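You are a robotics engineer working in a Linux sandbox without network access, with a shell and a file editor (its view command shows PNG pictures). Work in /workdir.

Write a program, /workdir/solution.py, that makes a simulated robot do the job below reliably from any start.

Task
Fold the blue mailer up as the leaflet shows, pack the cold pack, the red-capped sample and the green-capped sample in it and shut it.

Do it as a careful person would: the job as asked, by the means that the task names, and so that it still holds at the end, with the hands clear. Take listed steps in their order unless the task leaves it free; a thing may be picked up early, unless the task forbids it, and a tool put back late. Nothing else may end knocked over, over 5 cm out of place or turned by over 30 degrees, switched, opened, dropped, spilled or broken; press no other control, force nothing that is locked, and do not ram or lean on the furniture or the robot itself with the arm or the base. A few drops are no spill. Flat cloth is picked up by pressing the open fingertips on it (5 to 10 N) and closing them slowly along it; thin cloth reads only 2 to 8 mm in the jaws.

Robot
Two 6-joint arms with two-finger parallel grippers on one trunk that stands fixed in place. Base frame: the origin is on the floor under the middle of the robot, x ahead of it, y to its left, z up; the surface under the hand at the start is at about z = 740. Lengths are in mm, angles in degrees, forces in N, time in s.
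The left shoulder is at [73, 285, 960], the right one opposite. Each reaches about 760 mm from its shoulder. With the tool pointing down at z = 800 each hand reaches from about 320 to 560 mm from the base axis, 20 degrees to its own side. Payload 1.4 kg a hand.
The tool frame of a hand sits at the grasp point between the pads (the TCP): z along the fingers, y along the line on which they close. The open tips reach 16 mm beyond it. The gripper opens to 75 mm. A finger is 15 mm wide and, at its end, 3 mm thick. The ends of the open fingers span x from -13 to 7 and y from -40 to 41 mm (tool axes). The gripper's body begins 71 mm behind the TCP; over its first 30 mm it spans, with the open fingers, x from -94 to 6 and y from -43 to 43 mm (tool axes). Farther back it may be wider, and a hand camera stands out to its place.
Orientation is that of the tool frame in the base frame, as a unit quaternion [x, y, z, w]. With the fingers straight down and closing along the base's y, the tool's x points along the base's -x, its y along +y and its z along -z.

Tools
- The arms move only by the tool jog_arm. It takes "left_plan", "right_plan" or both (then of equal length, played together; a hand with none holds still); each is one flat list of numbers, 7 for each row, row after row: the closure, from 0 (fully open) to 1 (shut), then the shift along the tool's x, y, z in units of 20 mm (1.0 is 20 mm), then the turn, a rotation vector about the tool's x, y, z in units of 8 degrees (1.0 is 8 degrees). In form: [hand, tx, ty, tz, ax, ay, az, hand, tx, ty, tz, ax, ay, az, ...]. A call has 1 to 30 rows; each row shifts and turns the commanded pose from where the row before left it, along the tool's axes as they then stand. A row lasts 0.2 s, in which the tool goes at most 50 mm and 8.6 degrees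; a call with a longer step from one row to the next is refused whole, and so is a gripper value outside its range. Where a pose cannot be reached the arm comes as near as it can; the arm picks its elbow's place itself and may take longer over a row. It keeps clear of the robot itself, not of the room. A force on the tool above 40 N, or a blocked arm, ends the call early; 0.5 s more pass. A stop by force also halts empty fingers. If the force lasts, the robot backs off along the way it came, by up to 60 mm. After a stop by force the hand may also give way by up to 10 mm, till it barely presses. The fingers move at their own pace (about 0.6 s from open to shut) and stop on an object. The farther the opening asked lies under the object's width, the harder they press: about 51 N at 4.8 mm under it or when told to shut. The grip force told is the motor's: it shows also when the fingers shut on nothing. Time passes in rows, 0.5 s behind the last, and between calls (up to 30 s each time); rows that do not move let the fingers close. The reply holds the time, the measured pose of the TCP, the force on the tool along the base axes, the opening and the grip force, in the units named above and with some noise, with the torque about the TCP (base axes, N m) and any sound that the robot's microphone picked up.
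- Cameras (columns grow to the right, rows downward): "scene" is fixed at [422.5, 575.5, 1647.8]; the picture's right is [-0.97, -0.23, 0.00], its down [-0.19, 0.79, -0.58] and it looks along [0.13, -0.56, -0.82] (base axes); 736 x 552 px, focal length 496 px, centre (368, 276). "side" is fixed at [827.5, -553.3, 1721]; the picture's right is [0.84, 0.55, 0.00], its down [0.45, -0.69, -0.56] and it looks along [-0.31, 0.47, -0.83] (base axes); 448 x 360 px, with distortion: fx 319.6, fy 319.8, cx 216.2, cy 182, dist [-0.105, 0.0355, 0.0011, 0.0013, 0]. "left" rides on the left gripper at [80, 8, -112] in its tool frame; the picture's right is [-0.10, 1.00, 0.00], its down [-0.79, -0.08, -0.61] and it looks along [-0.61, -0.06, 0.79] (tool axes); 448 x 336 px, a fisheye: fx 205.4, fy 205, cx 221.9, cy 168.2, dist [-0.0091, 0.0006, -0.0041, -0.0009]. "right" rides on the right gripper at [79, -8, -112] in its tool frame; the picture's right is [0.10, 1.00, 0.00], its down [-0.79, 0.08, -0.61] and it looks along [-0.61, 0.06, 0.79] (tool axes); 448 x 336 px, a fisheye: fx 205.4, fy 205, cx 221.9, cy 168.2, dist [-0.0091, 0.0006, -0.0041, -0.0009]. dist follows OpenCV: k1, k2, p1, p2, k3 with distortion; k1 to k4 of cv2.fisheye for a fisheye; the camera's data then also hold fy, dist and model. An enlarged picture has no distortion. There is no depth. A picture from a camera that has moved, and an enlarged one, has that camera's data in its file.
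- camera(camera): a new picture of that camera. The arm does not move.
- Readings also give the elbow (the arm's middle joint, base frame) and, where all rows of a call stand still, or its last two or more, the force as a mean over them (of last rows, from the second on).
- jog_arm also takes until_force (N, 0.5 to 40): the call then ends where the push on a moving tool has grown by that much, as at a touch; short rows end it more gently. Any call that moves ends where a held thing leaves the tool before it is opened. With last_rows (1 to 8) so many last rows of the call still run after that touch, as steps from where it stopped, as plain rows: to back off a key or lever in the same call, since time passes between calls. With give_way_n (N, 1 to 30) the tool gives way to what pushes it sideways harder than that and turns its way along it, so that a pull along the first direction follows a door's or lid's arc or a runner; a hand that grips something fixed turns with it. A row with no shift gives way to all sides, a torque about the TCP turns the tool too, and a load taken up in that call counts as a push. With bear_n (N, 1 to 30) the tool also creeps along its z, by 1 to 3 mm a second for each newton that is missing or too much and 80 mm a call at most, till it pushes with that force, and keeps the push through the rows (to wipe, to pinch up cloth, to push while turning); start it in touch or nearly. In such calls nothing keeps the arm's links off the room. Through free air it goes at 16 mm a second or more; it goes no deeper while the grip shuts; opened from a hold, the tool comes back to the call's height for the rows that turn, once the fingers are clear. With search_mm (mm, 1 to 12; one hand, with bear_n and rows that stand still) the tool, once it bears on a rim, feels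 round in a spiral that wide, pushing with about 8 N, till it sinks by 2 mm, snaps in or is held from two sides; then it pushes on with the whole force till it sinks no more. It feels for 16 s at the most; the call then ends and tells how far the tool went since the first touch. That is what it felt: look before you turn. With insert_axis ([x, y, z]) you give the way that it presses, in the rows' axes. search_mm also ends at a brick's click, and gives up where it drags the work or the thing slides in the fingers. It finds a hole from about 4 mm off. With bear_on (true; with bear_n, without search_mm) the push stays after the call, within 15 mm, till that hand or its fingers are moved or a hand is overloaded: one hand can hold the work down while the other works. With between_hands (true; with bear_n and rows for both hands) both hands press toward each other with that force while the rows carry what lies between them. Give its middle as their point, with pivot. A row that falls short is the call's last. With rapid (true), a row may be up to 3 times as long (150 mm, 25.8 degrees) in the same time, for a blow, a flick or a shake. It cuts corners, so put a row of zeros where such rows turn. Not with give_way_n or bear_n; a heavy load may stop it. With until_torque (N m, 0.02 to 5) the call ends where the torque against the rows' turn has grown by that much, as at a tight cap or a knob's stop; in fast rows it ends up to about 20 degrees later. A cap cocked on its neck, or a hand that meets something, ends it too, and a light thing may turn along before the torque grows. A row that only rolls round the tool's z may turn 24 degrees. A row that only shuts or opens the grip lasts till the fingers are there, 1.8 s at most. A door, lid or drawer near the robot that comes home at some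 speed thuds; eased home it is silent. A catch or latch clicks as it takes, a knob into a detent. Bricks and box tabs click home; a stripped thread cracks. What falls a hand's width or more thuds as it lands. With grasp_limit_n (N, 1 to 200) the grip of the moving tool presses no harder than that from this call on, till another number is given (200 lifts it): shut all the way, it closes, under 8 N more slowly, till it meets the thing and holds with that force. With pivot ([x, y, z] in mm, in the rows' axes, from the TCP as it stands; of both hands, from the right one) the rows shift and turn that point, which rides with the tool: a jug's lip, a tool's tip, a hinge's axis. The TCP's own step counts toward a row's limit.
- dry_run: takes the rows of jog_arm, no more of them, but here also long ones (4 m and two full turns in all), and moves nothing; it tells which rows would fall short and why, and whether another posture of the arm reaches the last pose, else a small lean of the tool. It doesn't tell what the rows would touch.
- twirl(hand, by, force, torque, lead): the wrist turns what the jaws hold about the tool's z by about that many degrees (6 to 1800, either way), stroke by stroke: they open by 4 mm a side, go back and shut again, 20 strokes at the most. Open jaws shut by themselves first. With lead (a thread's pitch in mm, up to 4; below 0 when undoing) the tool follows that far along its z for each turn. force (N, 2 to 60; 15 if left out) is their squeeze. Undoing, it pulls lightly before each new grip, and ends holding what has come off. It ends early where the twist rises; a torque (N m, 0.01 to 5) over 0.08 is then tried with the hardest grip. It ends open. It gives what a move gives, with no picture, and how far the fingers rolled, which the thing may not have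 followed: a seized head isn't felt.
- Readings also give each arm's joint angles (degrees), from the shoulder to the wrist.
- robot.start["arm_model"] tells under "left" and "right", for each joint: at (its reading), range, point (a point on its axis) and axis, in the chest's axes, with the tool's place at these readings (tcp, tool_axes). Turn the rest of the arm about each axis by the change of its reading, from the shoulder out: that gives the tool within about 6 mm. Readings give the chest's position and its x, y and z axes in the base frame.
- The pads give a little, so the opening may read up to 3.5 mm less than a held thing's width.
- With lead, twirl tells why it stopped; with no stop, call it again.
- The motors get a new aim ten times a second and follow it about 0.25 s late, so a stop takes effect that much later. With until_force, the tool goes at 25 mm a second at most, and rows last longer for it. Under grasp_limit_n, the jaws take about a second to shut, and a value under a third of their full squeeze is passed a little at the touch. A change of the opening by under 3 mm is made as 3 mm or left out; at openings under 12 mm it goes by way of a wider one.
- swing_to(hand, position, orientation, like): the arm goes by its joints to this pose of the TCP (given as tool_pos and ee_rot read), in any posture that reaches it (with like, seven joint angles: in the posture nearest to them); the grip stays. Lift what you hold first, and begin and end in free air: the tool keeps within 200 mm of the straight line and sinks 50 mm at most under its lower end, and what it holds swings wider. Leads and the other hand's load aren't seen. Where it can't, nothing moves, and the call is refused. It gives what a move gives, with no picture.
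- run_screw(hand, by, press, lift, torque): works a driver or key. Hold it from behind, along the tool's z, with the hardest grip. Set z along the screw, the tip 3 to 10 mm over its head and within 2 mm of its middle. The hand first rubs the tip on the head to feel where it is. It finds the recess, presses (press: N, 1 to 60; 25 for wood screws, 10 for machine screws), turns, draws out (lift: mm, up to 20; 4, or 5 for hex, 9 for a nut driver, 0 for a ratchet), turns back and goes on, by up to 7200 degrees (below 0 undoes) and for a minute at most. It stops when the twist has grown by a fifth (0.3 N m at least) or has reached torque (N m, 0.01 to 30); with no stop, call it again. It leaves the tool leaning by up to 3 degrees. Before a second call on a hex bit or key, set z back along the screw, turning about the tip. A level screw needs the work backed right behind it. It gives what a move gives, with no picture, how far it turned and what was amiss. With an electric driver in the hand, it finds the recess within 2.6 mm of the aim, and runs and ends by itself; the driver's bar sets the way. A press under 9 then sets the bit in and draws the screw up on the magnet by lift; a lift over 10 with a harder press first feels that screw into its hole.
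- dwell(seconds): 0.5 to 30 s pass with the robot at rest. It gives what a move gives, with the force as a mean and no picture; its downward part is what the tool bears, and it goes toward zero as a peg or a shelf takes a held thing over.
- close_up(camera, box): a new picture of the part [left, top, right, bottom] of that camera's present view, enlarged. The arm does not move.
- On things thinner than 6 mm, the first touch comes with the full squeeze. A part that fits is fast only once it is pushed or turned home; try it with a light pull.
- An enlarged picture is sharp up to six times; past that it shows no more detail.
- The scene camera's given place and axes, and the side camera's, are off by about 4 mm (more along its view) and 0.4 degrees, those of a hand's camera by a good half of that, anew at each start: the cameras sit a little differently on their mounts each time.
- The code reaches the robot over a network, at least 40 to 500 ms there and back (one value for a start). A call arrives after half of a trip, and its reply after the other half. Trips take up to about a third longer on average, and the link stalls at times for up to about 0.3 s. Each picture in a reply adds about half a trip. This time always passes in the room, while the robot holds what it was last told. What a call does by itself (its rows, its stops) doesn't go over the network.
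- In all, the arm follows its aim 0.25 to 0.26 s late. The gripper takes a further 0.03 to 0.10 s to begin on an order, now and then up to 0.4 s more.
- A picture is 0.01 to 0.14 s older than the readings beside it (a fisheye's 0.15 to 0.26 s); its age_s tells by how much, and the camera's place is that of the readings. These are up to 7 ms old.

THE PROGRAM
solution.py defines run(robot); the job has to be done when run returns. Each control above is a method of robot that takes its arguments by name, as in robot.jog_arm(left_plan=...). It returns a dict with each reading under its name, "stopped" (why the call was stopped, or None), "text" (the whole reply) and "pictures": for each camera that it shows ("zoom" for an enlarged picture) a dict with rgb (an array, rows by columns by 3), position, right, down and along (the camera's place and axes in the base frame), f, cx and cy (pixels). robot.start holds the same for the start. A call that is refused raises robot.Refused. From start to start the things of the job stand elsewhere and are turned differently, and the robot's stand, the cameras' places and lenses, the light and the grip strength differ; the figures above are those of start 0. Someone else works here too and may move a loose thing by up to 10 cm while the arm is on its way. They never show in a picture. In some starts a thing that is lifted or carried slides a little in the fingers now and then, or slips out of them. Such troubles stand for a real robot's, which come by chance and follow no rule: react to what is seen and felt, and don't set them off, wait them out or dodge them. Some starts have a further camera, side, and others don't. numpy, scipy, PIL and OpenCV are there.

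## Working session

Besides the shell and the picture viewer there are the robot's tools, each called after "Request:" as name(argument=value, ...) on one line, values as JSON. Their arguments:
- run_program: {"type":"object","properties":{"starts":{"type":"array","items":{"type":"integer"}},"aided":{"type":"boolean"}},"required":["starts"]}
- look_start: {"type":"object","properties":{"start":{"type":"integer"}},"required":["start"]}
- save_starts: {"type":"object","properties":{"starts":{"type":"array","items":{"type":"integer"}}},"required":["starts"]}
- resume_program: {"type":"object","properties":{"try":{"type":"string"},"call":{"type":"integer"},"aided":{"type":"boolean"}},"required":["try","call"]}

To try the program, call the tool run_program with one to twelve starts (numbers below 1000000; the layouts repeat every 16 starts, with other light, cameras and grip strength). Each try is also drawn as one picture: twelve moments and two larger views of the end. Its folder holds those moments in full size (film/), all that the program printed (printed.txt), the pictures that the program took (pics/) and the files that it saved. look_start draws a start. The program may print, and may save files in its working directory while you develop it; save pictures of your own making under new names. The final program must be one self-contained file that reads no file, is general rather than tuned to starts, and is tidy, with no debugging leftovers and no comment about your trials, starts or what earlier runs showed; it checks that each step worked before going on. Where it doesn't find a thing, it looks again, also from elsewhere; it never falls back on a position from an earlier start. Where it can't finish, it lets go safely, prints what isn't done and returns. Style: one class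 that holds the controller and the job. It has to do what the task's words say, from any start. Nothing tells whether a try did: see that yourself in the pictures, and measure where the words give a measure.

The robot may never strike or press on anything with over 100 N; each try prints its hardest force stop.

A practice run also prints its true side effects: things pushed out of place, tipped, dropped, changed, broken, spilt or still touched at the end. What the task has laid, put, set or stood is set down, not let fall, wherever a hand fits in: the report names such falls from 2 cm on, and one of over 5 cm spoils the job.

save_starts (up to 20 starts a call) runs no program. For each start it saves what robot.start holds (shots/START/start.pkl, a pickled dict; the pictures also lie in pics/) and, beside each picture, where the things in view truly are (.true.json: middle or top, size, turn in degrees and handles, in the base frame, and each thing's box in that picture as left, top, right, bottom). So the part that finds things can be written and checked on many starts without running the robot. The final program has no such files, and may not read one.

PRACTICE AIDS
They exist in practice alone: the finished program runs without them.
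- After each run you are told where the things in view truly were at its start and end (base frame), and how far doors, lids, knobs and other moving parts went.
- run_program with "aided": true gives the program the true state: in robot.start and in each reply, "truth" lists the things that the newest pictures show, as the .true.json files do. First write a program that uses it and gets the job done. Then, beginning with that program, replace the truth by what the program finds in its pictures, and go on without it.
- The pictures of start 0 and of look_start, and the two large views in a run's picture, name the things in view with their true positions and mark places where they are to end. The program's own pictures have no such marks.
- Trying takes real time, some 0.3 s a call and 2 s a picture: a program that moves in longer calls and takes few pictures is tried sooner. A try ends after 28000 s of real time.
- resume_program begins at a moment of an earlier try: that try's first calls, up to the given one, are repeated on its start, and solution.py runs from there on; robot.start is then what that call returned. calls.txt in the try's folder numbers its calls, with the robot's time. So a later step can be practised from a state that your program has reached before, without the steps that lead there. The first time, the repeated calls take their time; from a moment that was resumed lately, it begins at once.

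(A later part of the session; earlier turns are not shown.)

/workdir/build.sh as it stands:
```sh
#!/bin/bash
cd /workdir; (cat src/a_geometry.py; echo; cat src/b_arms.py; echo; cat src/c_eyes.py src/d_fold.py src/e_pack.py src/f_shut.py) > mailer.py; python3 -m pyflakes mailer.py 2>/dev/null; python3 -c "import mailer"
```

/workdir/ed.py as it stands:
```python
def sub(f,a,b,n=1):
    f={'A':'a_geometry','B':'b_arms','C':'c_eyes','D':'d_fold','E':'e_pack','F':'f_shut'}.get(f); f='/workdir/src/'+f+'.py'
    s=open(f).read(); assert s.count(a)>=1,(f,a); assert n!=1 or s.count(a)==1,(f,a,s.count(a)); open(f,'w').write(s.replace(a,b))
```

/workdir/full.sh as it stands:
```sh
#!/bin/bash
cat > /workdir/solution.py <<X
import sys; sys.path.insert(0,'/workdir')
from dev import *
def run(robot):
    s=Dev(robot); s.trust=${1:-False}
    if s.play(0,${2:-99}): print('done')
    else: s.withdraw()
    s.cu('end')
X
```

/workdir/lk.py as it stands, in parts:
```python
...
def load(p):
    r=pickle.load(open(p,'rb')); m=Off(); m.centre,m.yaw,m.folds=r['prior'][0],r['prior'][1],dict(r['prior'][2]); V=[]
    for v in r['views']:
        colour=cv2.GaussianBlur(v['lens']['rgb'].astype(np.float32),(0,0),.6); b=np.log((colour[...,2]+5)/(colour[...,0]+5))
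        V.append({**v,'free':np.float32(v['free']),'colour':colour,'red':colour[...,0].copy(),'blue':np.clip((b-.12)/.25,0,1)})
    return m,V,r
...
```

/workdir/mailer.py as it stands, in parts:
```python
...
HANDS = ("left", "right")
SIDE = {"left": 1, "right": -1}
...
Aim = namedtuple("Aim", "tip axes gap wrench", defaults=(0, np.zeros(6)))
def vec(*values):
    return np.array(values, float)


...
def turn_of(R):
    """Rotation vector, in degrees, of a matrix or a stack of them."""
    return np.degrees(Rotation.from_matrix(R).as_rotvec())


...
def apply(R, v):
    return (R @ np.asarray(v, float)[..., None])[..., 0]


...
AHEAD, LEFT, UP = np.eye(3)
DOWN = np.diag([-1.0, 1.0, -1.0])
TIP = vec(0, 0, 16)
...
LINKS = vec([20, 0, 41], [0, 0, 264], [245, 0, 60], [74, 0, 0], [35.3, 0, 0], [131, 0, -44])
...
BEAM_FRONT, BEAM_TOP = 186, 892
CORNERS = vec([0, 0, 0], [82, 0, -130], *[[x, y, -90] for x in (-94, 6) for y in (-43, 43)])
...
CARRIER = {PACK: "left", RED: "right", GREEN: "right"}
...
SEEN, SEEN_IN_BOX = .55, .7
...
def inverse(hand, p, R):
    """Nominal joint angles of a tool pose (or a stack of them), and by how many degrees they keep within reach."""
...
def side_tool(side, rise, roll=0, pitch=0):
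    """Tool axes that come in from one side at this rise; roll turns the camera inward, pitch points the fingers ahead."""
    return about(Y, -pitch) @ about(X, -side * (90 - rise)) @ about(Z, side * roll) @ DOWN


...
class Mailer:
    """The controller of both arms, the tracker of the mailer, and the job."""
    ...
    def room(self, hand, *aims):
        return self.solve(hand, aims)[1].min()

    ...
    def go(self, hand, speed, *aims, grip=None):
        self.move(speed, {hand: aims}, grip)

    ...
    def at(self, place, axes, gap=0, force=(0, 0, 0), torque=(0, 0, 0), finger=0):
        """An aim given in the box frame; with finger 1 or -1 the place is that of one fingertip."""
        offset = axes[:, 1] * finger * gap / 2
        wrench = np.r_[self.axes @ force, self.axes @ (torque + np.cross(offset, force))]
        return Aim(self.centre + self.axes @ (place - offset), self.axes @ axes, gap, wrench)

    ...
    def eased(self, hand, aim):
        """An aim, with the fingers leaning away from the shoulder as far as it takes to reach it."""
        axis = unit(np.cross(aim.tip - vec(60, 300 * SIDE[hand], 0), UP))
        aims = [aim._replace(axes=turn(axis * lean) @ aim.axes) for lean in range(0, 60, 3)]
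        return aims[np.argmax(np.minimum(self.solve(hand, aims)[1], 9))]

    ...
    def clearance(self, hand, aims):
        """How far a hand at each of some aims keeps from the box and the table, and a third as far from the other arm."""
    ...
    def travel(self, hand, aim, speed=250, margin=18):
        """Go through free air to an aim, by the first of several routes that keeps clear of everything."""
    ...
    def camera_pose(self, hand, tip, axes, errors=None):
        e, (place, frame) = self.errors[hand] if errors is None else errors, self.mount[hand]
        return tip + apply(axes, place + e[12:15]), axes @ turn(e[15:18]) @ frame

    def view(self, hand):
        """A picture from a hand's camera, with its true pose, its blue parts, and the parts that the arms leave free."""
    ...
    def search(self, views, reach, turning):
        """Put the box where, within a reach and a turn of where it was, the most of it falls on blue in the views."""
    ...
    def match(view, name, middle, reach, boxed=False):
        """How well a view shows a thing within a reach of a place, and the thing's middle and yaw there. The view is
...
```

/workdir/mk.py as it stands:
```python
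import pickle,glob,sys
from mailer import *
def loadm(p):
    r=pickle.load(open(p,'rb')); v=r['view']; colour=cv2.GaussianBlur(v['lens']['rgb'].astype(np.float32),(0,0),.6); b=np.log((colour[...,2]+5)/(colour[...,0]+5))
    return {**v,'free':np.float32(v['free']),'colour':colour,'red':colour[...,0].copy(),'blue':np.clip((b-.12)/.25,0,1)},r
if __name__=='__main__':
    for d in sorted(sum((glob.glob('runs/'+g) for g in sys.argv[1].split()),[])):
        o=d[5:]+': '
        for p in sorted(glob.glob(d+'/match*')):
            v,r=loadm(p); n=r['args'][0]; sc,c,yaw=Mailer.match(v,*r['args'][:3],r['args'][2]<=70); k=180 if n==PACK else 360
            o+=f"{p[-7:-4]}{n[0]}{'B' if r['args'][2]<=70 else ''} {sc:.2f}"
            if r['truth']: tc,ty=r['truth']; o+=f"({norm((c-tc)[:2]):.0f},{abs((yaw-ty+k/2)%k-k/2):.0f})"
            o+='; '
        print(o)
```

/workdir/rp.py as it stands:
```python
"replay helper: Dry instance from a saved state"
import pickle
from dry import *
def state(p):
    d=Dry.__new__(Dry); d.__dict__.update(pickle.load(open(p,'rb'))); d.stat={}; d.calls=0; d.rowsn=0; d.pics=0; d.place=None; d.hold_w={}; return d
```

```bash
cd /workdir; cat > w5.py <<'X'
from mk import *
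ims=[]
for p in ('094_start8/match341','094_start8/match365'):
    v,r=loadm('runs/'+p+'.pkl'); ims.append(v['lens']['rgb'])
L=[p for p in sorted(glob.glob('runs/094_start9/match*')) if pickle.load(open(p,'rb'))['args'][2]<=70]
for p in (L[0],L[2]): ims.append(loadm(p)[0]['lens']['rgb'])
cv2.imwrite('/tmp/a.png',np.vstack([np.hstack(ims[:2]),np.hstack(ims[2:])])[...,::-1])
X
python3 w5.py
```

```text
(no output)
```

View /tmp/a.png

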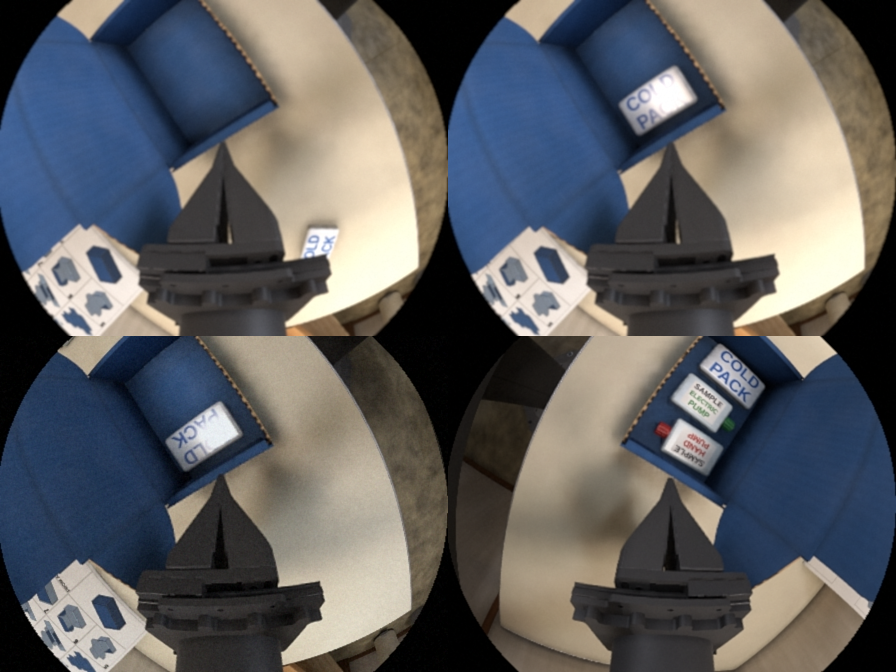

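```bash
cd /workdir; grep -h "MATCH" runs/09[0-4]*/log.txt runs/089*/log.txt | tr -d '[]d' | awk '{ e=($9*$9+$10*$10>225); print (e?"FALSE":"true"),$5,$4,$3}' | sort -k1,1 -k2,2n | awk '$1=="FALSE"&&$2>.25 || $1=="true"&&$2<.66' | tr '\n' ';'
```

```text
FALSE 0.26 gre stow/in_box;FALSE 0.27 col pick/fin;FALSE 0.27 re stow/in_box;FALSE 0.35 col stow/in_box;FALSE 0.46 gre survey/fin;FALSE 0.52 gre survey/fin;FALSE 0.60 gre stow/in_box;true 0.47 gre pick/fin;true 0.47 gre pick/fin;true 0.48 re survey/fin;true 0.52 re survey/fin;true 0.60 col pick/fin;true 0.60 gre stow/in_box;true 0.61 col stow/in_box;true 0.63 col stow/pick;true 0.63 re stow/pick;true 0.64 col pick/fin;true 0.64 gre stow/in_box;true 0.64 re stow/pick;true 0.64 re stow/pick;true 0.65 re stow/pick;
```

```bash
cd /workdir; cat > p1.py <<'X'
from ed import sub
sub('A','SEEN, SEEN_IN_BOX = .55, .7','SEEN, SEEN_IN_BOX = .55, .5')
sub('E','''        """Where across the box a thing lies in it, as seen from above; None if it is not there."""
        hand = CARRIER[name]
        self.travel(hand, self.eased(hand, self.at((-15, 100 * SIDE[hand], 120), side_tool(SIDE[hand], 70, 60))))
        score, centre, _ = self.match(self.view(hand), name, self.centre + 3 * UP, 70, True)
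        x, y, _ = (centre - self.centre) @ self.axes
        return y if score > SEEN_IN_BOX and abs(x) < 20 and abs(y) < 66 else None
''','''        """Where across the box a thing lies in it; None if neither of two views from above shows it there."""
        hand, side = CARRIER[name], SIDE[CARRIER[name]]
        for place, rise in (((-15, 100 * side, 120), 70), ((-25, 50 * side, 130), 85)):
            self.travel(hand, self.eased(hand, self.at(place, side_tool(side, rise, 60))))
            score, centre, _ = self.match(self.view(hand), name, self.centre + 3 * UP, 70, True)
            x, y, _ = (centre - self.centre) @ self.axes
            if score > SEEN_IN_BOX and abs(x) < 40 and abs(y) < 70:
                return y
''')
X
python3 p1.py; ./build.sh; cat > w6.py <<'X'
from rp import *
for r in ('094_start7','094_start8','094_start9','092_start1','092_start3','092_start5','089_start2'):
    d=state(f'runs/{r}/s7.pkl'); o=r
    for hand in HANDS:
        side=SIDE[hand]
        for place, rise in (((-15, 100 * side, 120), 70), ((-25, 50 * side, 130), 85)):
            a=d.eased(hand, d.at(place, side_tool(side, rise, 60))); eye,fr=d.camera_pose(hand,a.tip,a.axes)
            o+=f' | {d.room(hand,a):.0f} {d.clearance(hand,[a])[0]:.0f} {((eye-d.centre)@d.axes).round()}'
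    print(o)
X
python3 w6.py
```

```text
094_start7 | 35 23 [-61.  83. 263.] | 28 16 [-71.  -4. 264.] | 26 23 [-63. -83. 268.] | 16 19 [-73.   5. 268.]
094_start8 | 39 23 [-60.  81. 259.] | 33 19 [-70.  -4. 259.] | 24 23 [-62. -80. 267.] | 14 19 [-72.   8. 267.]
094_start9 | 39 23 [-61.  84. 263.] | 33 18 [-71.  -2. 264.] | 31 23 [-63. -82. 266.] | 20 13 [-73.   5. 266.]
092_start1 | 35 23 [-61.  84. 258.] | 32 13 [-71.  -1. 260.] | 23 23 [-64. -80. 262.] | 15 9 [-74.   6. 262.]
092_start3 | 24 22 [-63.  82. 264.] | 15 14 [-73.  -4. 264.] | 34 23 [-64. -82. 266.] | 29 13 [-74.   5. 267.]
092_start5 | 27 23 [-60.  82. 270.] | 17 13 [-70.  -6. 270.] | 37 23 [-63. -80. 263.] | 31 16 [-73.   6. 263.]
089_start2 | 25 23 [-63.  82. 261.] | 14 18 [-73.  -4. 261.] | 41 23 [-66. -81. 267.] | 33 16 [-76.   6. 267.]
```

Request:
run_program(starts=[12,13,15,0], aided=true)

```text
start 12: the program ran to its end; ended at 1012 s after 487 calls; force stops 0; side effects: none; picture: runs/095_start12/film.png
truly, at the start (base frame, mm): blue mailer middle [349.0, -89.0, 741.0], turned -90.0 degrees; cold pack middle [356.0, 345.0, 748.0], turned 66.0 degrees; blue mailer inside top [353.0, -89.0, 743.0], turned -90.0 degrees; red-capped sample middle [306.0, -451.0, 748.0], turned 17.0 degrees; green-capped sample middle [457.0, -411.0, 748.0], turned -46.0 degrees; blue mailer left front ear middle [252.0, 34.0, 741.0], turned to -0.0 degrees (shut 90.0, open 0.0); blue mailer right wall top middle [349.0, -264.0, 741.0], turned to 0.0 degrees (shut 90.0, open 0.0); blue mailer right front ear middle [252.0, -212.0, 741.0], turned to -0.0 degrees (shut 90.0, open 0.0); blue mailer right inner wall middle [349.0, -303.0, 741.0], turned to 0.0 degrees (shut 90.0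, open 0.0); blue mailer left outer wall middle [349.0, 46.0, 741.0], turned to 0.0 degrees (shut 90.0, open 0.0); blue mailer right outer wall middle [349.0, -224.0, 741.0], turned to 0.0 degrees (shut 90.0, open 0.0); blue mailer left wall top middle [349.0, 86.0, 741.0], turned to 0.0 degrees (shut 90.0, open 0.0); blue mailer left inner wall middle [349.0, 125.0, 741.0], turned to 0.0 degrees (shut 90.0, open 0.0); blue mailer front wall middle [251.0, -89.0, 741.0], turned to 0.0 degrees (shut 90.0, open 0.0); blue mailer right back ear middle [446.0, -212.0, 741.0], turned to 0.0 degrees (shut 90.0, open 0.0); blue mailer left back ear middle [446.0, 34.0, 741.0], turned to 0.0 degrees (shut 90.0, open 0.0)
truly, at the end (base frame, mm): blue mailer middle [448.0, -25.0, 741.0], turned -91.0 degrees; cold pack middle [457.0, 29.0, 751.0], turned -2.0 degrees; blue mailer inside top [452.0, -25.0, 743.0], turned -91.0 degrees; red-capped sample middle [446.0, -82.0, 751.0], turned 1.0 degrees; green-capped sample middle [445.0, -28.0, 751.0], turned 0.0 degrees; blue mailer right wall top middle [447.0, -120.0, 815.0], turned to 90.1 degrees (shut 90.0, open 0.0); blue mailer left wall top middle [450.0, 70.0, 815.0], turned to 88.6 degrees (shut 90.0, open 0.0); blue mailer right outer wall middle [447.0, -123.0, 778.0], turned to 89.6 degrees (shut 90.0, open 0.0); blue mailer left outer wall middle [450.0, 74.0, 778.0], turned to 89.7 degrees (shut 90.0, open 0.0); blue mailer right front ear middle [413.0, -119.0, 777.0], turned to 89.5 degrees (shut 90.0, open 0.0); blue mailer right inner wall middle [447.0, -116.0, 779.0], turned to 89.4 degrees (shut 90.0, open 0.0); blue mailer left front ear middle [416.0, 71.0, 777.0], turned to 89.6 degrees (shut 90.0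, open 0.0); blue mailer right lid wing middle [448.0, -112.0, 785.0], turned to 89.1 degrees (shut 90.0, open 0.0); blue mailer right back ear middle [480.0, -121.0, 776.0], turned to 89.6 degrees (shut 90.0, open 0.0); blue mailer left inner wall middle [450.0, 67.0, 779.0], turned to 91.5 degrees (shut 90.0, open 0.0); blue mailer left lid wing middle [452.0, 63.0, 785.0], turned to 88.5 degrees (shut 90.0, open 0.0)
truly, parts that move: blue mailer left front ear turns from 90 (shut) to 0 (open) degrees: -0 at the start, -20 to 160.6 on the way, 89.6 at the end; blue mailer right wall top turns from 90 (shut) to 0 (open) degrees: 0 at the start, -0.8 to 99.4 on the way, 90.1 at the end; blue mailer right front ear turns from 90 (shut) to 0 (open) degrees: -0 at the start, -22.9 to 159.5 on the way, 89.5 at the end; blue mailer right inner wall turns from 90 (shut) to 0 (open) degrees: 0 at the start, -2.7 to 109.7 on the way, 89.4 at the end; blue mailer left outer wall turns from 90 (shut) to 0 (open) degrees: 0 at the start, 0 to 90.4 on the way, 89.7 at the end; blue mailer right outer wall turns from 90 (shut) to 0 (open) degrees: 0 at the start, 0 to 90.3 on the way, 89.6 at the end; blue mailer left wall top turns from 90 (shut) to 0 (open) degrees: 0 at the start, -0.6 to 90.8 on the way, 88.6 at the end; blue mailer left inner wall turns from 90 (shut) to 0 (open) degrees: 0 at the start, -2.5 to 135.7 on the way, 91.5 at the end
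done

start 13: the program ran to its end; ended at 1023 s after 474 calls; force stops 0; side effects: none; picture: runs/095_start13/film.png
truly, at the start (base frame, mm): blue mailer middle [387.0, -120.0, 741.0], turned -97.0 degrees; cold pack middle [419.0, 316.0, 748.0], turned -108.0 degrees; blue mailer inside top [391.0, -120.0, 743.0], turned -97.0 degrees; red-capped sample middle [350.0, -458.0, 748.0], turned 19.0 degrees; green-capped sample middle [500.0, -476.0, 748.0], turned -80.0 degrees; blue mailer left front ear middle [305.0, 14.0, 741.0], turned to -0.0 degrees (shut 90.0, open 0.0); blue mailer front wall middle [290.0, -108.0, 741.0], turned to 0.0 degrees (shut 90.0, open 0.0); blue mailer left outer wall middle [403.0, 15.0, 741.0], turned to 0.0 degrees (shut 90.0, open 0.0); blue mailer left wall top middle [408.0, 54.0, 741.0], turned to 0.0 degrees (shut 90.0, open 0.0); blue mailer left inner wall middle [412.0, 93.0, 741.0], turned to 0.0 degrees (shut 90.0, open 0.0); blue mailer right front ear middle [276.0, -230.0, 741.0], turned to -0.0 degrees (shut 90.0, open 0.0); blue mailer right outer wall middle [371.0, -254.0, 741.0], turned to 0.0 degrees (shut 90.0, open 0.0); blue mailer right wall top middle [366.0, -293.0, 741.0], turned to 0.0 degrees (shut 90.0, open 0.0); blue mailer right inner wall middle [361.0, -332.0, 741.0], turned to 0.0 degrees (shut 90.0, open 0.0); blue mailer left back ear middle [497.0, -9.0, 741.0], turned to 0.0 degrees (shut 90.0, open 0.0); blue mailer right back ear middle [468.0, -253.0, 741.0], turned to 0.0 degrees (shut 90.0, open 0.0)
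truly, at the end (base frame, mm): blue mailer middle [455.0, -25.0, 741.0], turned -89.0 degrees; cold pack middle [456.0, 30.0, 751.0], turned 179.0 degrees; blue mailer inside top [459.0, -25.0, 743.0], turned -89.0 degrees; red-capped sample middle [458.0, -81.0, 751.0], turned 3.0 degrees; green-capped sample middle [454.0, -27.0, 751.0], turned 1.0 degrees; blue mailer right wall top middle [456.0, -120.0, 814.0], turned to 91.1 degrees (shut 90.0, open 0.0); blue mailer left wall top middle [453.0, 71.0, 815.0], turned to 90.3 degrees (shut 90.0, open 0.0); blue mailer right outer wall middle [456.0, -123.0, 778.0], turned to 89.6 degrees (shut 90.0, open 0.0); blue mailer left outer wall middle [453.0, 74.0, 778.0], turned to 89.7 degrees (shut 90.0, open 0.0); blue mailer right front ear middle [421.0, -120.0, 777.0], turned to 89.5 degrees (shut 90.0, open 0.0); blue mailer right inner wall middle [456.0, -116.0, 778.0], turned to 88.3 degrees (shut 90.0, open 0.0); blue mailer right lid wing middle [457.0, -112.0, 785.0], turned to 89.2 degrees (shut 90.0, open 0.0); blue mailer left inner wall middle [453.0, 67.0, 778.0], turned to 90.1 degrees (shut 90.0, open 0.0); blue mailer left front ear middle [419.0, 70.0, 777.0], turned to 89.6 degrees (shut 90.0, open 0.0); blue mailer left lid wing middle [455.0, 63.0, 785.0], turned to 88.2 degrees (shut 90.0, open 0.0); blue mailer left back ear middle [487.0, 71.0, 776.0], turned to 89.6 degrees (shut 90.0, open 0.0)
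truly, parts that move: blue mailer left front ear turns from 90 (shut) to 0 (open) degrees: -0 at the start, -17.5 to 156.6 on the way, 89.6 at the end; blue mailer front wall turns from 90 (shut) to 0 (open) degrees: 0 at the start, 0 to 142.9 on the way, 89.4 at the end; blue mailer left outer wall turns from 90 (shut) to 0 (open) degrees: 0 at the start, 0 to 90.4 on the way, 89.7 at the end; blue mailer left wall top turns from 90 (shut) to 0 (open) degrees: 0 at the start, -1 to 91.1 on the way, 90.3 at the end; blue mailer left inner wall turns from 90 (shut) to 0 (open) degrees: 0 at the start, -1.4 to 134.9 on the way, 90.1 at the end; blue mailer right front ear turns from 90 (shut) to 0 (open) degrees: -0 at the start, -20.7 to 159.3 on the way, 89.5 at the end; blue mailer right outer wall turns from 90 (shut) to 0 (open) degrees: 0 at the start, 0 to 90.3 on the way, 89.6 at the end; blue mailer right wall top turns from 90 (shut) to 0 (open) degrees: 0 at the start, -0.1 to 98.9 on the way, 91.1 at the end
done

start 15: the program ran to its end; ended at 67 s after 39 calls; force stops 0; side effects: none; picture: runs/095_start15/film.png
truly, at the start (base frame, mm): blue mailer middle [337.0, 50.0, 741.0], turned -86.0 degrees; cold pack middle [365.0, 479.0, 748.0], turned 94.0 degrees; blue mailer inside top [341.0, 50.0, 743.0], turned -86.0 degrees; red-capped sample middle [336.0, -305.0, 748.0], turned -29.0 degrees; green-capped sample middle [443.0, -265.0, 748.0], turned 97.0 degrees; blue mailer right front ear middle [248.0, -79.0, 741.0], turned to -0.0 degrees (shut 90.0, open 0.0); blue mailer left outer wall middle [328.0, 184.0, 741.0], turned to 0.0 degrees (shut 90.0, open 0.0); blue mailer right outer wall middle [346.0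, -85.0, 741.0], turned to 0.0 degrees (shut 90.0, open 0.0); blue mailer left wall top middle [325.0, 224.0, 741.0], turned to 0.0 degrees (shut 90.0, open 0.0); blue mailer left front ear middle [232.0, 166.0, 741.0], turned to -0.0 degrees (shut 90.0, open 0.0); blue mailer right wall top middle [348.0, -125.0, 741.0], turned to 0.0 degrees (shut 90.0, open 0.0); blue mailer right inner wall middle [351.0, -164.0, 741.0], turned to 0.0 degrees (shut 90.0, open 0.0); blue mailer left inner wall middle [323.0, 263.0, 741.0], turned to 0.0 degrees (shut 90.0, open 0.0); blue mailer left back ear middle [425.0, 178.0, 741.0], turned to 0.0 degrees (shut 90.0, open 0.0); blue mailer front wall middle [239.0, 43.0, 741.0], turned to 0.0 degrees (shut 90.0, open 0.0); blue mailer right back ear middle [441.0, -66.0, 741.0], turned to 0.0 degrees (shut 90.0, open 0.0)
truly, at the end (base frame, mm): blue mailer middle [337.0, 50.0, 741.0], turned -86.0 degrees; cold pack middle [365.0, 479.0, 748.0], turned 94.0 degrees; blue mailer inside top [341.0, 50.0, 743.0], turned -86.0 degrees; red-capped sample middle [336.0, -305.0, 748.0], turned -29.0 degrees; green-capped sample middle [443.0, -265.0, 748.0], turned 97.0 degrees; blue mailer right inner wall middle [351.0, -164.0, 741.0], turned to 0.0 degrees (shut 90.0, open 0.0); blue mailer left inner wall middle [323.0, 263.0, 741.0], turned to 0.0 degrees (shut 90.0, open 0.0); blue mailer right wall top middle [348.0, -125.0, 741.0], turned to 0.0 degrees (shut 90.0, open 0.0); blue mailer left wall top middle [325.0, 224.0, 741.0], turned to 0.0 degrees (shut 90.0, open 0.0); blue mailer right outer wall middle [346.0, -85.0, 741.0], turned to 0.0 degrees (shut 90.0, open 0.0); blue mailer left outer wall middle [328.0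, 184.0, 741.0], turned to 0.0 degrees (shut 90.0, open 0.0); blue mailer right front ear middle [248.0, -79.0, 741.0], turned to -0.0 degrees (shut 90.0, open 0.0); blue mailer left back ear middle [425.0, 178.0, 741.0], turned to 0.0 degrees (shut 90.0, open 0.0); blue mailer right back ear middle [441.0, -66.0, 741.0], turned to 0.0 degrees (shut 90.0, open 0.0); blue mailer left front ear middle [232.0, 166.0, 741.0], turned to -0.0 degrees (shut 90.0, open 0.0); blue mailer left lid wing middle [523.0, 177.0, 741.0], turned to 0.0 degrees (shut 90.0, open 0.0)
truly, parts that move: blue mailer right front ear turns from 90 (shut) to 0 (open) degrees: -0 at the start, -0 to -0 on the way, -0 at the end; blue mailer left outer wall turns from 90 (shut) to 0 (open) degrees: 0 at the start, 0 to 0 on the way, 0 at the end; blue mailer right outer wall turns from 90 (shut) to 0 (open) degrees: 0 at the start, 0 to 0 on the way, 0 at the end; blue mailer left wall top turns from 90 (shut) to 0 (open) degrees: 0 at the start, 0 to 0 on the way, 0 at the end; blue mailer left front ear turns from 90 (shut) to 0 (open) degrees: -0 at the start, -0 to -0 on the way, -0 at the end; blue mailer right wall top turns from 90 (shut) to 0 (open) degrees: 0 at the start, 0 to 0 on the way, 0 at the end; blue mailer right inner wall turns from 90 (shut) to 0 (open) degrees: 0 at the start, 0 to 0 on the way, 0 at the end; blue mailer left inner wall turns from 90 (shut) to 0 (open) degrees: 0 at the start, 0 to 0 on the way, 0 at the end
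FAIL 0 an arm cannot go on (out of reach, approached as far as the arm can: row 1 (row 1: the arm would meet the robot's body; short by 21.0 mm and 3.0 degrees))

start 0: the program ran to its end; ended at 962 s after 476 calls; force stops 0; side effects: none; picture: runs/095_start0/film.png
truly, at the start (base frame, mm): blue mailer middle [435.0, -135.0, 741.0], turned -94.0 degrees; cold pack middle [475.0, 343.0, 748.0], turned 33.0 degrees; blue mailer inside top [439.0, -135.0, 743.0], turned -94.0 degrees; red-capped sample middle [439.0, -497.0, 748.0], turned 157.0 degrees; green-capped sample middle [550.0, -421.0, 748.0], turned 62.0 degrees; blue mailer right front ear middle [330.0, -250.0, 741.0], turned to -0.0 degrees (shut 90.0, open 0.0); blue mailer left front ear middle [347.0, -6.0, 741.0], turned to -0.0 degrees (shut 90.0, open 0.0); blue mailer right wall top middle [423.0, -309.0, 741.0], turned to 0.0 degrees (shut 90.0, open 0.0); blue mailer right inner wall middle [420.0, -348.0, 741.0], turned to 0.0 degrees (shut 90.0, open 0.0); blue mailer right outer wall middle [425.0, -269.0, 741.0], turned to 0.0 degrees (shut 90.0, open 0.0); blue mailer front wall middle [337.0, -128.0, 741.0], turned to 0.0 degrees (shut 90.0, open 0.0); blue mailer left outer wall middle [444.0, 0.0, 741.0], turned to 0.0 degrees (shut 90.0, open 0.0); blue mailer left wall top middle [447.0, 40.0, 741.0], turned to 0.0 degrees (shut 90.0, open 0.0); blue mailer right back ear middle [523.0, -264.0, 741.0], turned to 0.0 degrees (shut 90.0, open 0.0); blue mailer left inner wall middle [450.0, 79.0, 741.0], turned to 0.0 degrees (shut 90.0, open 0.0); blue mailer back wall middle [533.0, -141.0, 741.0], turned to -0.0 degrees (shut 90.0, open 0.0)
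truly, at the end (base frame, mm): blue mailer middle [462.0, -17.0, 741.0], turned -88.0 degrees; cold pack middle [467.0, 41.0, 751.0], turned -2.0 degrees; blue mailer inside top [466.0, -17.0, 743.0], turned -88.0 degrees; red-capped sample middle [462.0, -75.0, 751.0], turned -176.0 degrees; green-capped sample middle [459.0, -17.0, 751.0], turned 3.0 degrees; blue mailer right wall top middle [465.0, -112.0, 814.0], turned to 92.7 degrees (shut 90.0, open 0.0); blue mailer left wall top middle [458.0, 78.0, 815.0], turned to 89.4 degrees (shut 90.0, open 0.0); blue mailer right outer wall middle [465.0, -116.0, 778.0], turned to 89.6 degrees (shut 90.0, open 0.0); blue mailer right front ear middle [431.0, -114.0, 777.0], turned to 89.6 degrees (shut 90.0, open 0.0); blue mailer left outer wall middle [458.0, 81.0, 778.0], turned to 89.7 degrees (shut 90.0, open 0.0); blue mailer right inner wall middle [465.0, -108.0, 778.0], turned to 86.8 degrees (shut 90.0, open 0.0); blue mailer right lid wing middle [467.0, -104.0, 785.0], turned to 89.2 degrees (shut 90.0, open 0.0); blue mailer right back ear middle [499.0, -111.0, 776.0], turned to 89.6 degrees (shut 90.0, open 0.0); blue mailer left inner wall middle [458.0, 75.0, 779.0], turned to 91.0 degrees (shut 90.0, open 0.0); blue mailer left front ear middle [424.0, 77.0, 777.0], turned to 89.6 degrees (shut 90.0, open 0.0); blue mailer left lid wing middle [460.0, 71.0, 785.0], turned to 88.2 degrees (shut 90.0, open 0.0)
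truly, parts that move: blue mailer right front ear turns from 90 (shut) to 0 (open) degrees: -0 at the start, -22.5 to 159.9 on the way, 89.6 at the end; blue mailer left front ear turns from 90 (shut) to 0 (open) degrees: -0 at the start, -19.6 to 162.3 on the way, 89.6 at the end; blue mailer right wall top turns from 90 (shut) to 0 (open) degrees: 0 at the start, -1.7 to 99.4 on the way, 92.7 at the end; blue mailer right inner wall turns from 90 (shut) to 0 (open) degrees: 0 at the start, -5 to 100.5 on the way, 86.8 at the end; blue mailer right outer wall turns from 90 (shut) to 0 (open) degrees: 0 at the start, 0 to 90.3 on the way, 89.6 at the end; blue mailer front wall turns from 90 (shut) to 0 (open) degrees: 0 at the start, 0 to 143.7 on the way, 89.4 at the end; blue mailer left outer wall turns from 90 (shut) to 0 (open) degrees: 0 at the start, 0 to 90.4 on the way, 89.7 at the end; blue mailer left wall top turns from 90 (shut) to 0 (open) degrees: 0 at the start, -0.1 to 90.5 on the way, 89.4 at the end
done
```

```bash
cd /workdir; cut -c1-260 runs/095_start15/log.txt | tail -32
```

```text
0 ==== 0 find the mailer and the things
5 park/travel l[19 284 148] e[-1 -0 -2] g75 box[337 50 741 4 0] col[365 479 748 94 0] red[336 -305 748 -29 0] gre[443 -265 748 97 0]
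8 park/travel r[-20 -284 151] e[-0 0 1] g75
11 calibrate/travel l[-42 129 129] e[-2 -1 -1] g75
11 cal [1, 0] 0.02 [329.7  48.9 740. ] 3.2
14 calibrate/travel l[-91 170 83] e[-1 -0 3] g75
16 calibrate/travel l[-71 40 99] e[-1 -0 -1] g75
22 calibrate/travel l[-110 31 111] e[-0 1 1] g75
22 cal [4, 0] 0.40 [324.9  52.  740. ] 4.3
29 calibrate/travel l[10 90 118] e[-0 0 -2] g75
32 calibrate/travel l[-80 90 101] e[-0 0 1] g75
37 calibrate/travel l[19 229 88] e[-1 -1 -2] g75
40 calibrate/travel l[-61 40 170] e[-1 0 -0] g75
46 calibrate/travel l[-0 -11 99] e[-0 -1 -1] g75
49 calibrate/travel l[50 150 88] e[-0 -0 -2] g75
52 >> left hand out of reach, approached as far as the arm can: row 8 (row 8: the arm would meet the robot's body; short by 3.0 mm and 0.0 degrees)
54 >> left hand out of reach, approached as far as the arm can: row 1 (row 1: the arm would meet the robot's body; short by 19.0 mm and 3.0 degrees)
55 >> left hand out of reach, approached as far as the arm can: row 1 (row 1: the arm would meet the robot's body; short by 21.0 mm and 3.0 degrees)
57 >> left hand out of reach, approached as far as the arm can: row 1 (row 1: the arm would meet the robot's body; short by 21.0 mm and 3.0 degrees)
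58 FAIL 0 RuntimeError("an arm cannot go on (out of reach, approached as far as the arm can: row 1 (row 1: the arm would meet the robot's body; short by 21.0 mm and 3.0 degrees))") [('survey', 1173), ('until', 810), ('calibrate', 69), ('calibrate', 760), ('tra
60 >> left hand out of reach, approached as far as the arm can: row 6 (row 6: the arm would meet the robot's body; short by 10.0 mm and 1.0 degrees)
63 withdraw/let_go r[-23 -262 172] e[-0 -0 1] g75
66 park/travel l[20 287 153] e[-2 3 3] g75
67 park/travel r[-22 -285 148] e[-1 -1 -2] g75
```

```bash
cd /workdir; cat > solution.py <<'X'
import sys; sys.path.insert(0,'/workdir')
from dev import *
def run(robot):
    m=Mailer(robot); out=[]; hand='left'
    m.go(hand,200,Aim(vec(420,280,900),DOWN,75))
    p0,R0=m.command[hand]
    for y in (60,130,200,270,340,420):
      for z in (800,850,900,960):
        for rise,roll,pitch in ((50,0,20),(90,0,0),(90,0,30),(70,60,0),(60,-50,20)):
            R=side_tool(1,rise,roll,pitch); tips=[vec(400-8*k,y,z) for k in range(29)]
            rows=[]; p,Q=p0,R0
            for t in tips:
                q=t-R@TIP; rows+=[0,*(Q.T@(q-p)/20),*(turn_of(Q.T@R)/8)]; p,Q=q,R
            try: r=robot.dry_run(left_plan=[float(x) for x in rows])['text']
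            except Exception as e: r='ERR '+str(e)
            out.append((y,z,(rise,roll,pitch),r))
    pickle.dump(out,open('probe.pkl','wb')); print(out[0][3][:600])
X
```

```text
(no output)
```

Request:
run_program(starts=[15], aided=true)

```text
start 15: the program ran to its end; ended at 22 s after 121 calls; force stops 0; side effects: none; picture: runs/096_start15/film.png
truly, at the start (base frame, mm): blue mailer middle [337.0, 50.0, 741.0], turned -86.0 degrees; cold pack middle [365.0, 479.0, 748.0], turned 94.0 degrees; blue mailer inside top [341.0, 50.0, 743.0], turned -86.0 degrees; red-capped sample middle [336.0, -305.0, 748.0], turned -29.0 degrees; green-capped sample middle [443.0, -265.0, 748.0], turned 97.0 degrees; blue mailer right front ear middle [248.0, -79.0, 741.0], turned to -0.0 degrees (shut 90.0, open 0.0); blue mailer left outer wall middle [328.0, 184.0, 741.0], turned to 0.0 degrees (shut 90.0, open 0.0); blue mailer right outer wall middle [346.0, -85.0, 741.0], turned to 0.0 degrees (shut 90.0, open 0.0); blue mailer left wall top middle [325.0, 224.0, 741.0], turned to 0.0 degrees (shut 90.0, open 0.0); blue mailer left front ear middle [232.0, 166.0, 741.0], turned to -0.0 degrees (shut 90.0, open 0.0); blue mailer right wall top middle [348.0, -125.0, 741.0], turned to 0.0 degrees (shut 90.0, open 0.0); blue mailer right inner wall middle [351.0, -164.0, 741.0], turned to 0.0 degrees (shut 90.0, open 0.0); blue mailer left inner wall middle [323.0, 263.0, 741.0], turned to 0.0 degrees (shut 90.0, open 0.0); blue mailer left back ear middle [425.0, 178.0, 741.0], turned to 0.0 degrees (shut 90.0, open 0.0); blue mailer front wall middle [239.0, 43.0, 741.0], turned to 0.0 degrees (shut 90.0, open 0.0); blue mailer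 right back ear middle [441.0, -66.0, 741.0], turned to 0.0 degrees (shut 90.0, open 0.0)
truly, at the end (base frame, mm): blue mailer middle [337.0, 50.0, 741.0], turned -86.0 degrees; cold pack middle [365.0, 479.0, 748.0], turned 94.0 degrees; blue mailer inside top [341.0, 50.0, 743.0], turned -86.0 degrees; red-capped sample middle [336.0, -305.0, 748.0], turned -29.0 degrees; green-capped sample middle [443.0, -265.0, 748.0], turned 97.0 degrees; blue mailer left inner wall middle [323.0, 263.0, 741.0], turned to 0.0 degrees (shut 90.0, open 0.0); blue mailer left back ear middle [425.0, 178.0, 741.0], turned to 0.0 degrees (shut 90.0, open 0.0); blue mailer left wall top middle [325.0, 224.0, 741.0], turned to 0.0 degrees (shut 90.0, open 0.0); blue mailer left outer wall middle [328.0, 184.0, 741.0], turned to 0.0 degrees (shut 90.0, open 0.0); blue mailer left lid wing middle [523.0, 177.0, 741.0], turned to 0.0 degrees (shut 90.0, open 0.0); blue mailer right front ear middle [248.0, -79.0, 741.0], turned to -0.0 degrees (shut 90.0, open 0.0); blue mailer right outer wall middle [346.0, -85.0, 741.0], turned to 0.0 degrees (shut 90.0, open 0.0); blue mailer right wall top middle [348.0, -125.0, 741.0], turned to 0.0 degrees (shut 90.0, open 0.0); blue mailer left front ear middle [232.0, 166.0, 741.0], turned to -0.0 degrees (shut 90.0, open 0.0); blue mailer right inner wall middle [351.0, -164.0, 741.0], turned to 0.0 degrees (shut 90.0, open 0.0); blue mailer back wall middle [435.0, 56.0, 741.0], turned to -0.0 degrees (shut 90.0, open 0.0)
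truly, parts that move: blue mailer right front ear turns from 90 (shut) to 0 (open) degrees: -0 at the start, -0 to -0 on the way, -0 at the end; blue mailer left outer wall turns from 90 (shut) to 0 (open) degrees: 0 at the start, 0 to 0 on the way, 0 at the end; blue mailer right outer wall turns from 90 (shut) to 0 (open) degrees: 0 at the start, 0 to 0 on the way, 0 at the end; blue mailer left wall top turns from 90 (shut) to 0 (open) degrees: 0 at the start, 0 to 0 on the way, 0 at the end; blue mailer left front ear turns from 90 (shut) to 0 (open) degrees: -0 at the start, -0 to -0 on the way, -0 at the end; blue mailer right wall top turns from 90 (shut) to 0 (open) degrees: 0 at the start, 0 to 0 on the way, 0 at the end; blue mailer right inner wall turns from 90 (shut) to 0 (open) degrees: 0 at the start, 0 to 0 on the way, 0 at the end; blue mailer left inner wall turns from 90 (shut) to 0 (open) degrees: 0 at the start, 0 to 0 on the way, 0 at the end
left hand would fall short: row 16, 17, 18, 19, 20, 21, 22, 23, 24, 25, 26, 27, 28, 29 (row 16: the arm would meet the robot's body; short by 10.0 mm and 0.0 degrees; no clear posture reaches the last pose from here)
```

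```bash
cd /workdir; cat > w7.py <<'X'
import pickle,re
from mailer import *
np.set_printoptions(precision=0,suppress=True,linewidth=200)
P=pickle.load(open('runs/096_start15/probe.pkl','rb'))
for y,z,o,r in P:
    m=re.search(r'\(row (\d+): ([^;]*); short by ([\d.]+)',r)
    if not m or 'body' not in m[2] or m[1]=='1': continue
    R=side_tool(1,*o); t=vec(400-8*(int(m[1])-1),y,z)
    c=t+CORNERS@R.T; beam=np.maximum(c[:,0]-BEAM_FRONT,c[:,2]-BEAM_TOP).min()
    q,room=inverse('left',t-R@TIP,R)
    if beam>-2: print(y,z,o,'tip x',t[0],'cam',c[1],'beam',round(beam),'room',round(float(room)),'short',m[3])
X
python3 w7.py
```

```text
60 850 (70, 60, 0) tip x 200.0 cam [159.  38. 996.] beam 14 room 15 short 4.0
60 850 (60, -50, 20) tip x 200.0 cam [123. 179. 908.] beam 14 room 24 short 5.0
130 850 (70, 60, 0) tip x 200.0 cam [159. 108. 996.] beam 14 room 24 short 4.0
130 850 (60, -50, 20) tip x 200.0 cam [123. 249. 908.] beam 14 room 16 short 5.0
130 900 (50, 0, 20) tip x 184.0 cam [ 73. 214. 966.] beam 8 room 18 short 7.0
130 900 (60, -50, 20) tip x 200.0 cam [123. 249. 958.] beam 14 room 26 short 10.0
200 850 (50, 0, 20) tip x 240.0 cam [129. 284. 916.] beam 24 room 20 short 4.0
200 850 (70, 60, 0) tip x 200.0 cam [159. 178. 996.] beam 14 room 24 short 4.0
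200 850 (60, -50, 20) tip x 200.0 cam [123. 319. 908.] beam 14 room 13 short 5.0
200 900 (50, 0, 20) tip x 256.0 cam [145. 284. 966.] beam 50 room 31 short 3.0
200 900 (60, -50, 20) tip x 192.0 cam [115. 319. 958.] beam 8 room 23 short 8.0
200 960 (50, 0, 20) tip x 216.0 cam [ 105.  284. 1026.] beam 68 room 28 short 11.0
270 800 (90, 0, 0) tip x 216.0 cam [134. 270. 930.] beam 24 room 28 short 7.0
270 850 (90, 0, 0) tip x 216.0 cam [134. 270. 980.] beam 30 room 35 short 5.0
270 850 (90, 0, 30) tip x 264.0 cam [128. 270. 922.] beam 30 room 19 short 9.0
270 850 (70, 60, 0) tip x 200.0 cam [159. 248. 996.] beam 14 room 28 short 4.0
270 850 (60, -50, 20) tip x 200.0 cam [123. 389. 908.] beam 14 room 17 short 5.0
270 900 (50, 0, 20) tip x 216.0 cam [105. 354. 966.] beam 30 room 26 short 7.0
270 900 (90, 0, 0) tip x 184.0 cam [ 102.  270. 1030.] beam 8 room 23 short 7.0
270 900 (90, 0, 30) tip x 272.0 cam [136. 270. 972.] beam 80 room 30 short 9.0
270 900 (70, 60, 0) tip x 176.0 cam [ 135.  248. 1046.] beam 8 room 20 short 6.0
270 900 (60, -50, 20) tip x 192.0 cam [115. 389. 958.] beam 8 room 22 short 7.0
270 960 (50, 0, 20) tip x 176.0 cam [  65.  354. 1026.] beam 68 room 1 short 7.0
270 960 (90, 0, 30) tip x 208.0 cam [  72.  270. 1032.] beam 68 room 24 short 4.0
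340 800 (90, 0, 0) tip x 200.0 cam [118. 340. 930.] beam 8 room 25 short 6.0
340 850 (90, 0, 0) tip x 200.0 cam [118. 340. 980.] beam 14 room 32 short 9.0
340 850 (90, 0, 30) tip x 256.0 cam [120. 340. 922.] beam 30 room 18 short 6.0
340 850 (70, 60, 0) tip x 200.0 cam [159. 318. 996.] beam 14 room 33 short 4.0
340 850 (60, -50, 20) tip x 200.0 cam [123. 459. 908.] beam 14 room 16 short 5.0
340 900 (90, 0, 30) tip x 256.0 cam [120. 340. 972.] beam 70 room 28 short 10.0
340 900 (60, -50, 20) tip x 184.0 cam [107. 459. 958.] beam 8 room 11 short 5.0
420 850 (70, 60, 0) tip x 192.0 cam [151. 398. 996.] beam 6 room 29 short 10.0
```

```bash
cd /workdir; cat > p1.py <<'X'
from ed import sub
sub('A','''# The hand's corners must stay ahead of the trunk's beam or above it.
BEAM_FRONT, BEAM_TOP = 186, 892
CORNERS = vec([0, 0, 0], [82, 0, -130], *[[x, y, -90] for x in (-94, 6) for y in (-43, 43)])
''','''# The hand's corners must stay ahead of the trunk's beam or above it, and away from the shoulder.
BEAM_FRONT, BEAM_TOP, SHOULDER_RADIUS = 186, 892, 95
SHOULDER = {hand: vec(60, 300 * SIDE[hand], 960) for hand in HANDS}
CORNERS = vec([0, -35, 0], [0, 35, 0], [82, 0, -130], *[[x, y, -90] for x in (-94, 6) for y in (-43, 43)])
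''')
sub('A','p, R, joints = vec(60, 300 * SIDE[hand], 919) + 0 * q[..., :3], np.eye(3), []','p, R, joints = SHOULDER[hand] - LINKS[0, 2] * UP + 0 * q[..., :3], np.eye(3), []')
sub('A','wrist = p - apply(R, (44, 0, 166.3)) - (60, 300 * SIDE[hand], 960)','wrist = p - apply(R, (44, 0, 166.3)) - SHOULDER[hand]')
sub('B','''        beam = np.maximum(corners[..., 0] - BEAM_FRONT, corners[..., 2] - BEAM_TOP).min(1)
        return q, np.min([room + 8, inverse(hand, p, R)[1], beam / 2], 0)
''','''        beam = np.maximum(corners[..., 0] - BEAM_FRONT, corners[..., 2] - BEAM_TOP).min(1)
        shoulder = norm(corners - SHOULDER[hand], axis=2).min(1) - SHOULDER_RADIUS
        return q, np.min([room + 8, inverse(hand, p, R)[1], beam / 2, shoulder / 2], 0)
''')
sub('B','np.cross(aim.tip - vec(60, 300 * SIDE[hand], 0), UP)','np.cross(aim.tip - SHOULDER[hand], UP)')
X
python3 p1.py; ./build.sh; python3 w7.py | awk '{print $(NF-4)}' | sort -n | tr '\n' ' '; (python3 dry.py 0 1 2 3 4 5 6 7 > /tmp/d1.txt &  python3 dry.py 8 9 10 11 12 13 14 15 > /tmp/d2.txt; wait); cat /tmp/d1.txt /tmp/d2.txt | grep -o "^[0-9]* \|FAIL[^\[]*\|room [a-z_/]* -\?[0-3];" | tr '\n' ' '
```

```text
2 6 8 8 9 9 9 9 14 24 24 29 30 30 30 47 47 50 68 70 80 0  1  2  FAIL pack the three things: the red-capped sample does not get into the box  3  4  5  6  7  8  9  10  FAIL pack the three things: the red-capped sample does not get into the box  11  12  FAIL pack the three things: the red-capped sample does not get into the box  13  14  15  
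```

```bash
cd /workdir; cat > p1.py <<'X'
from ed import sub
sub('B','return straight if self.room(hand, *straight) > 2 else curved','return straight if self.room(hand, *straight) >= min(2, self.room(hand, a, b)) else curved')
sub('B','''        ends = np.minimum(self.clearance(hand, (start, aim)) - 3, margin)
''','''        ends, room = np.minimum(self.clearance(hand, (start, aim)) - 3, margin), min(2, self.room(hand, start, aim))
''')
sub('B','50 * (self.room(hand, *route) - 2))','6 * (self.room(hand, *route) - room))')
X
python3 p1.py; ./build.sh; ./full.sh
```

```text
(no output)
```

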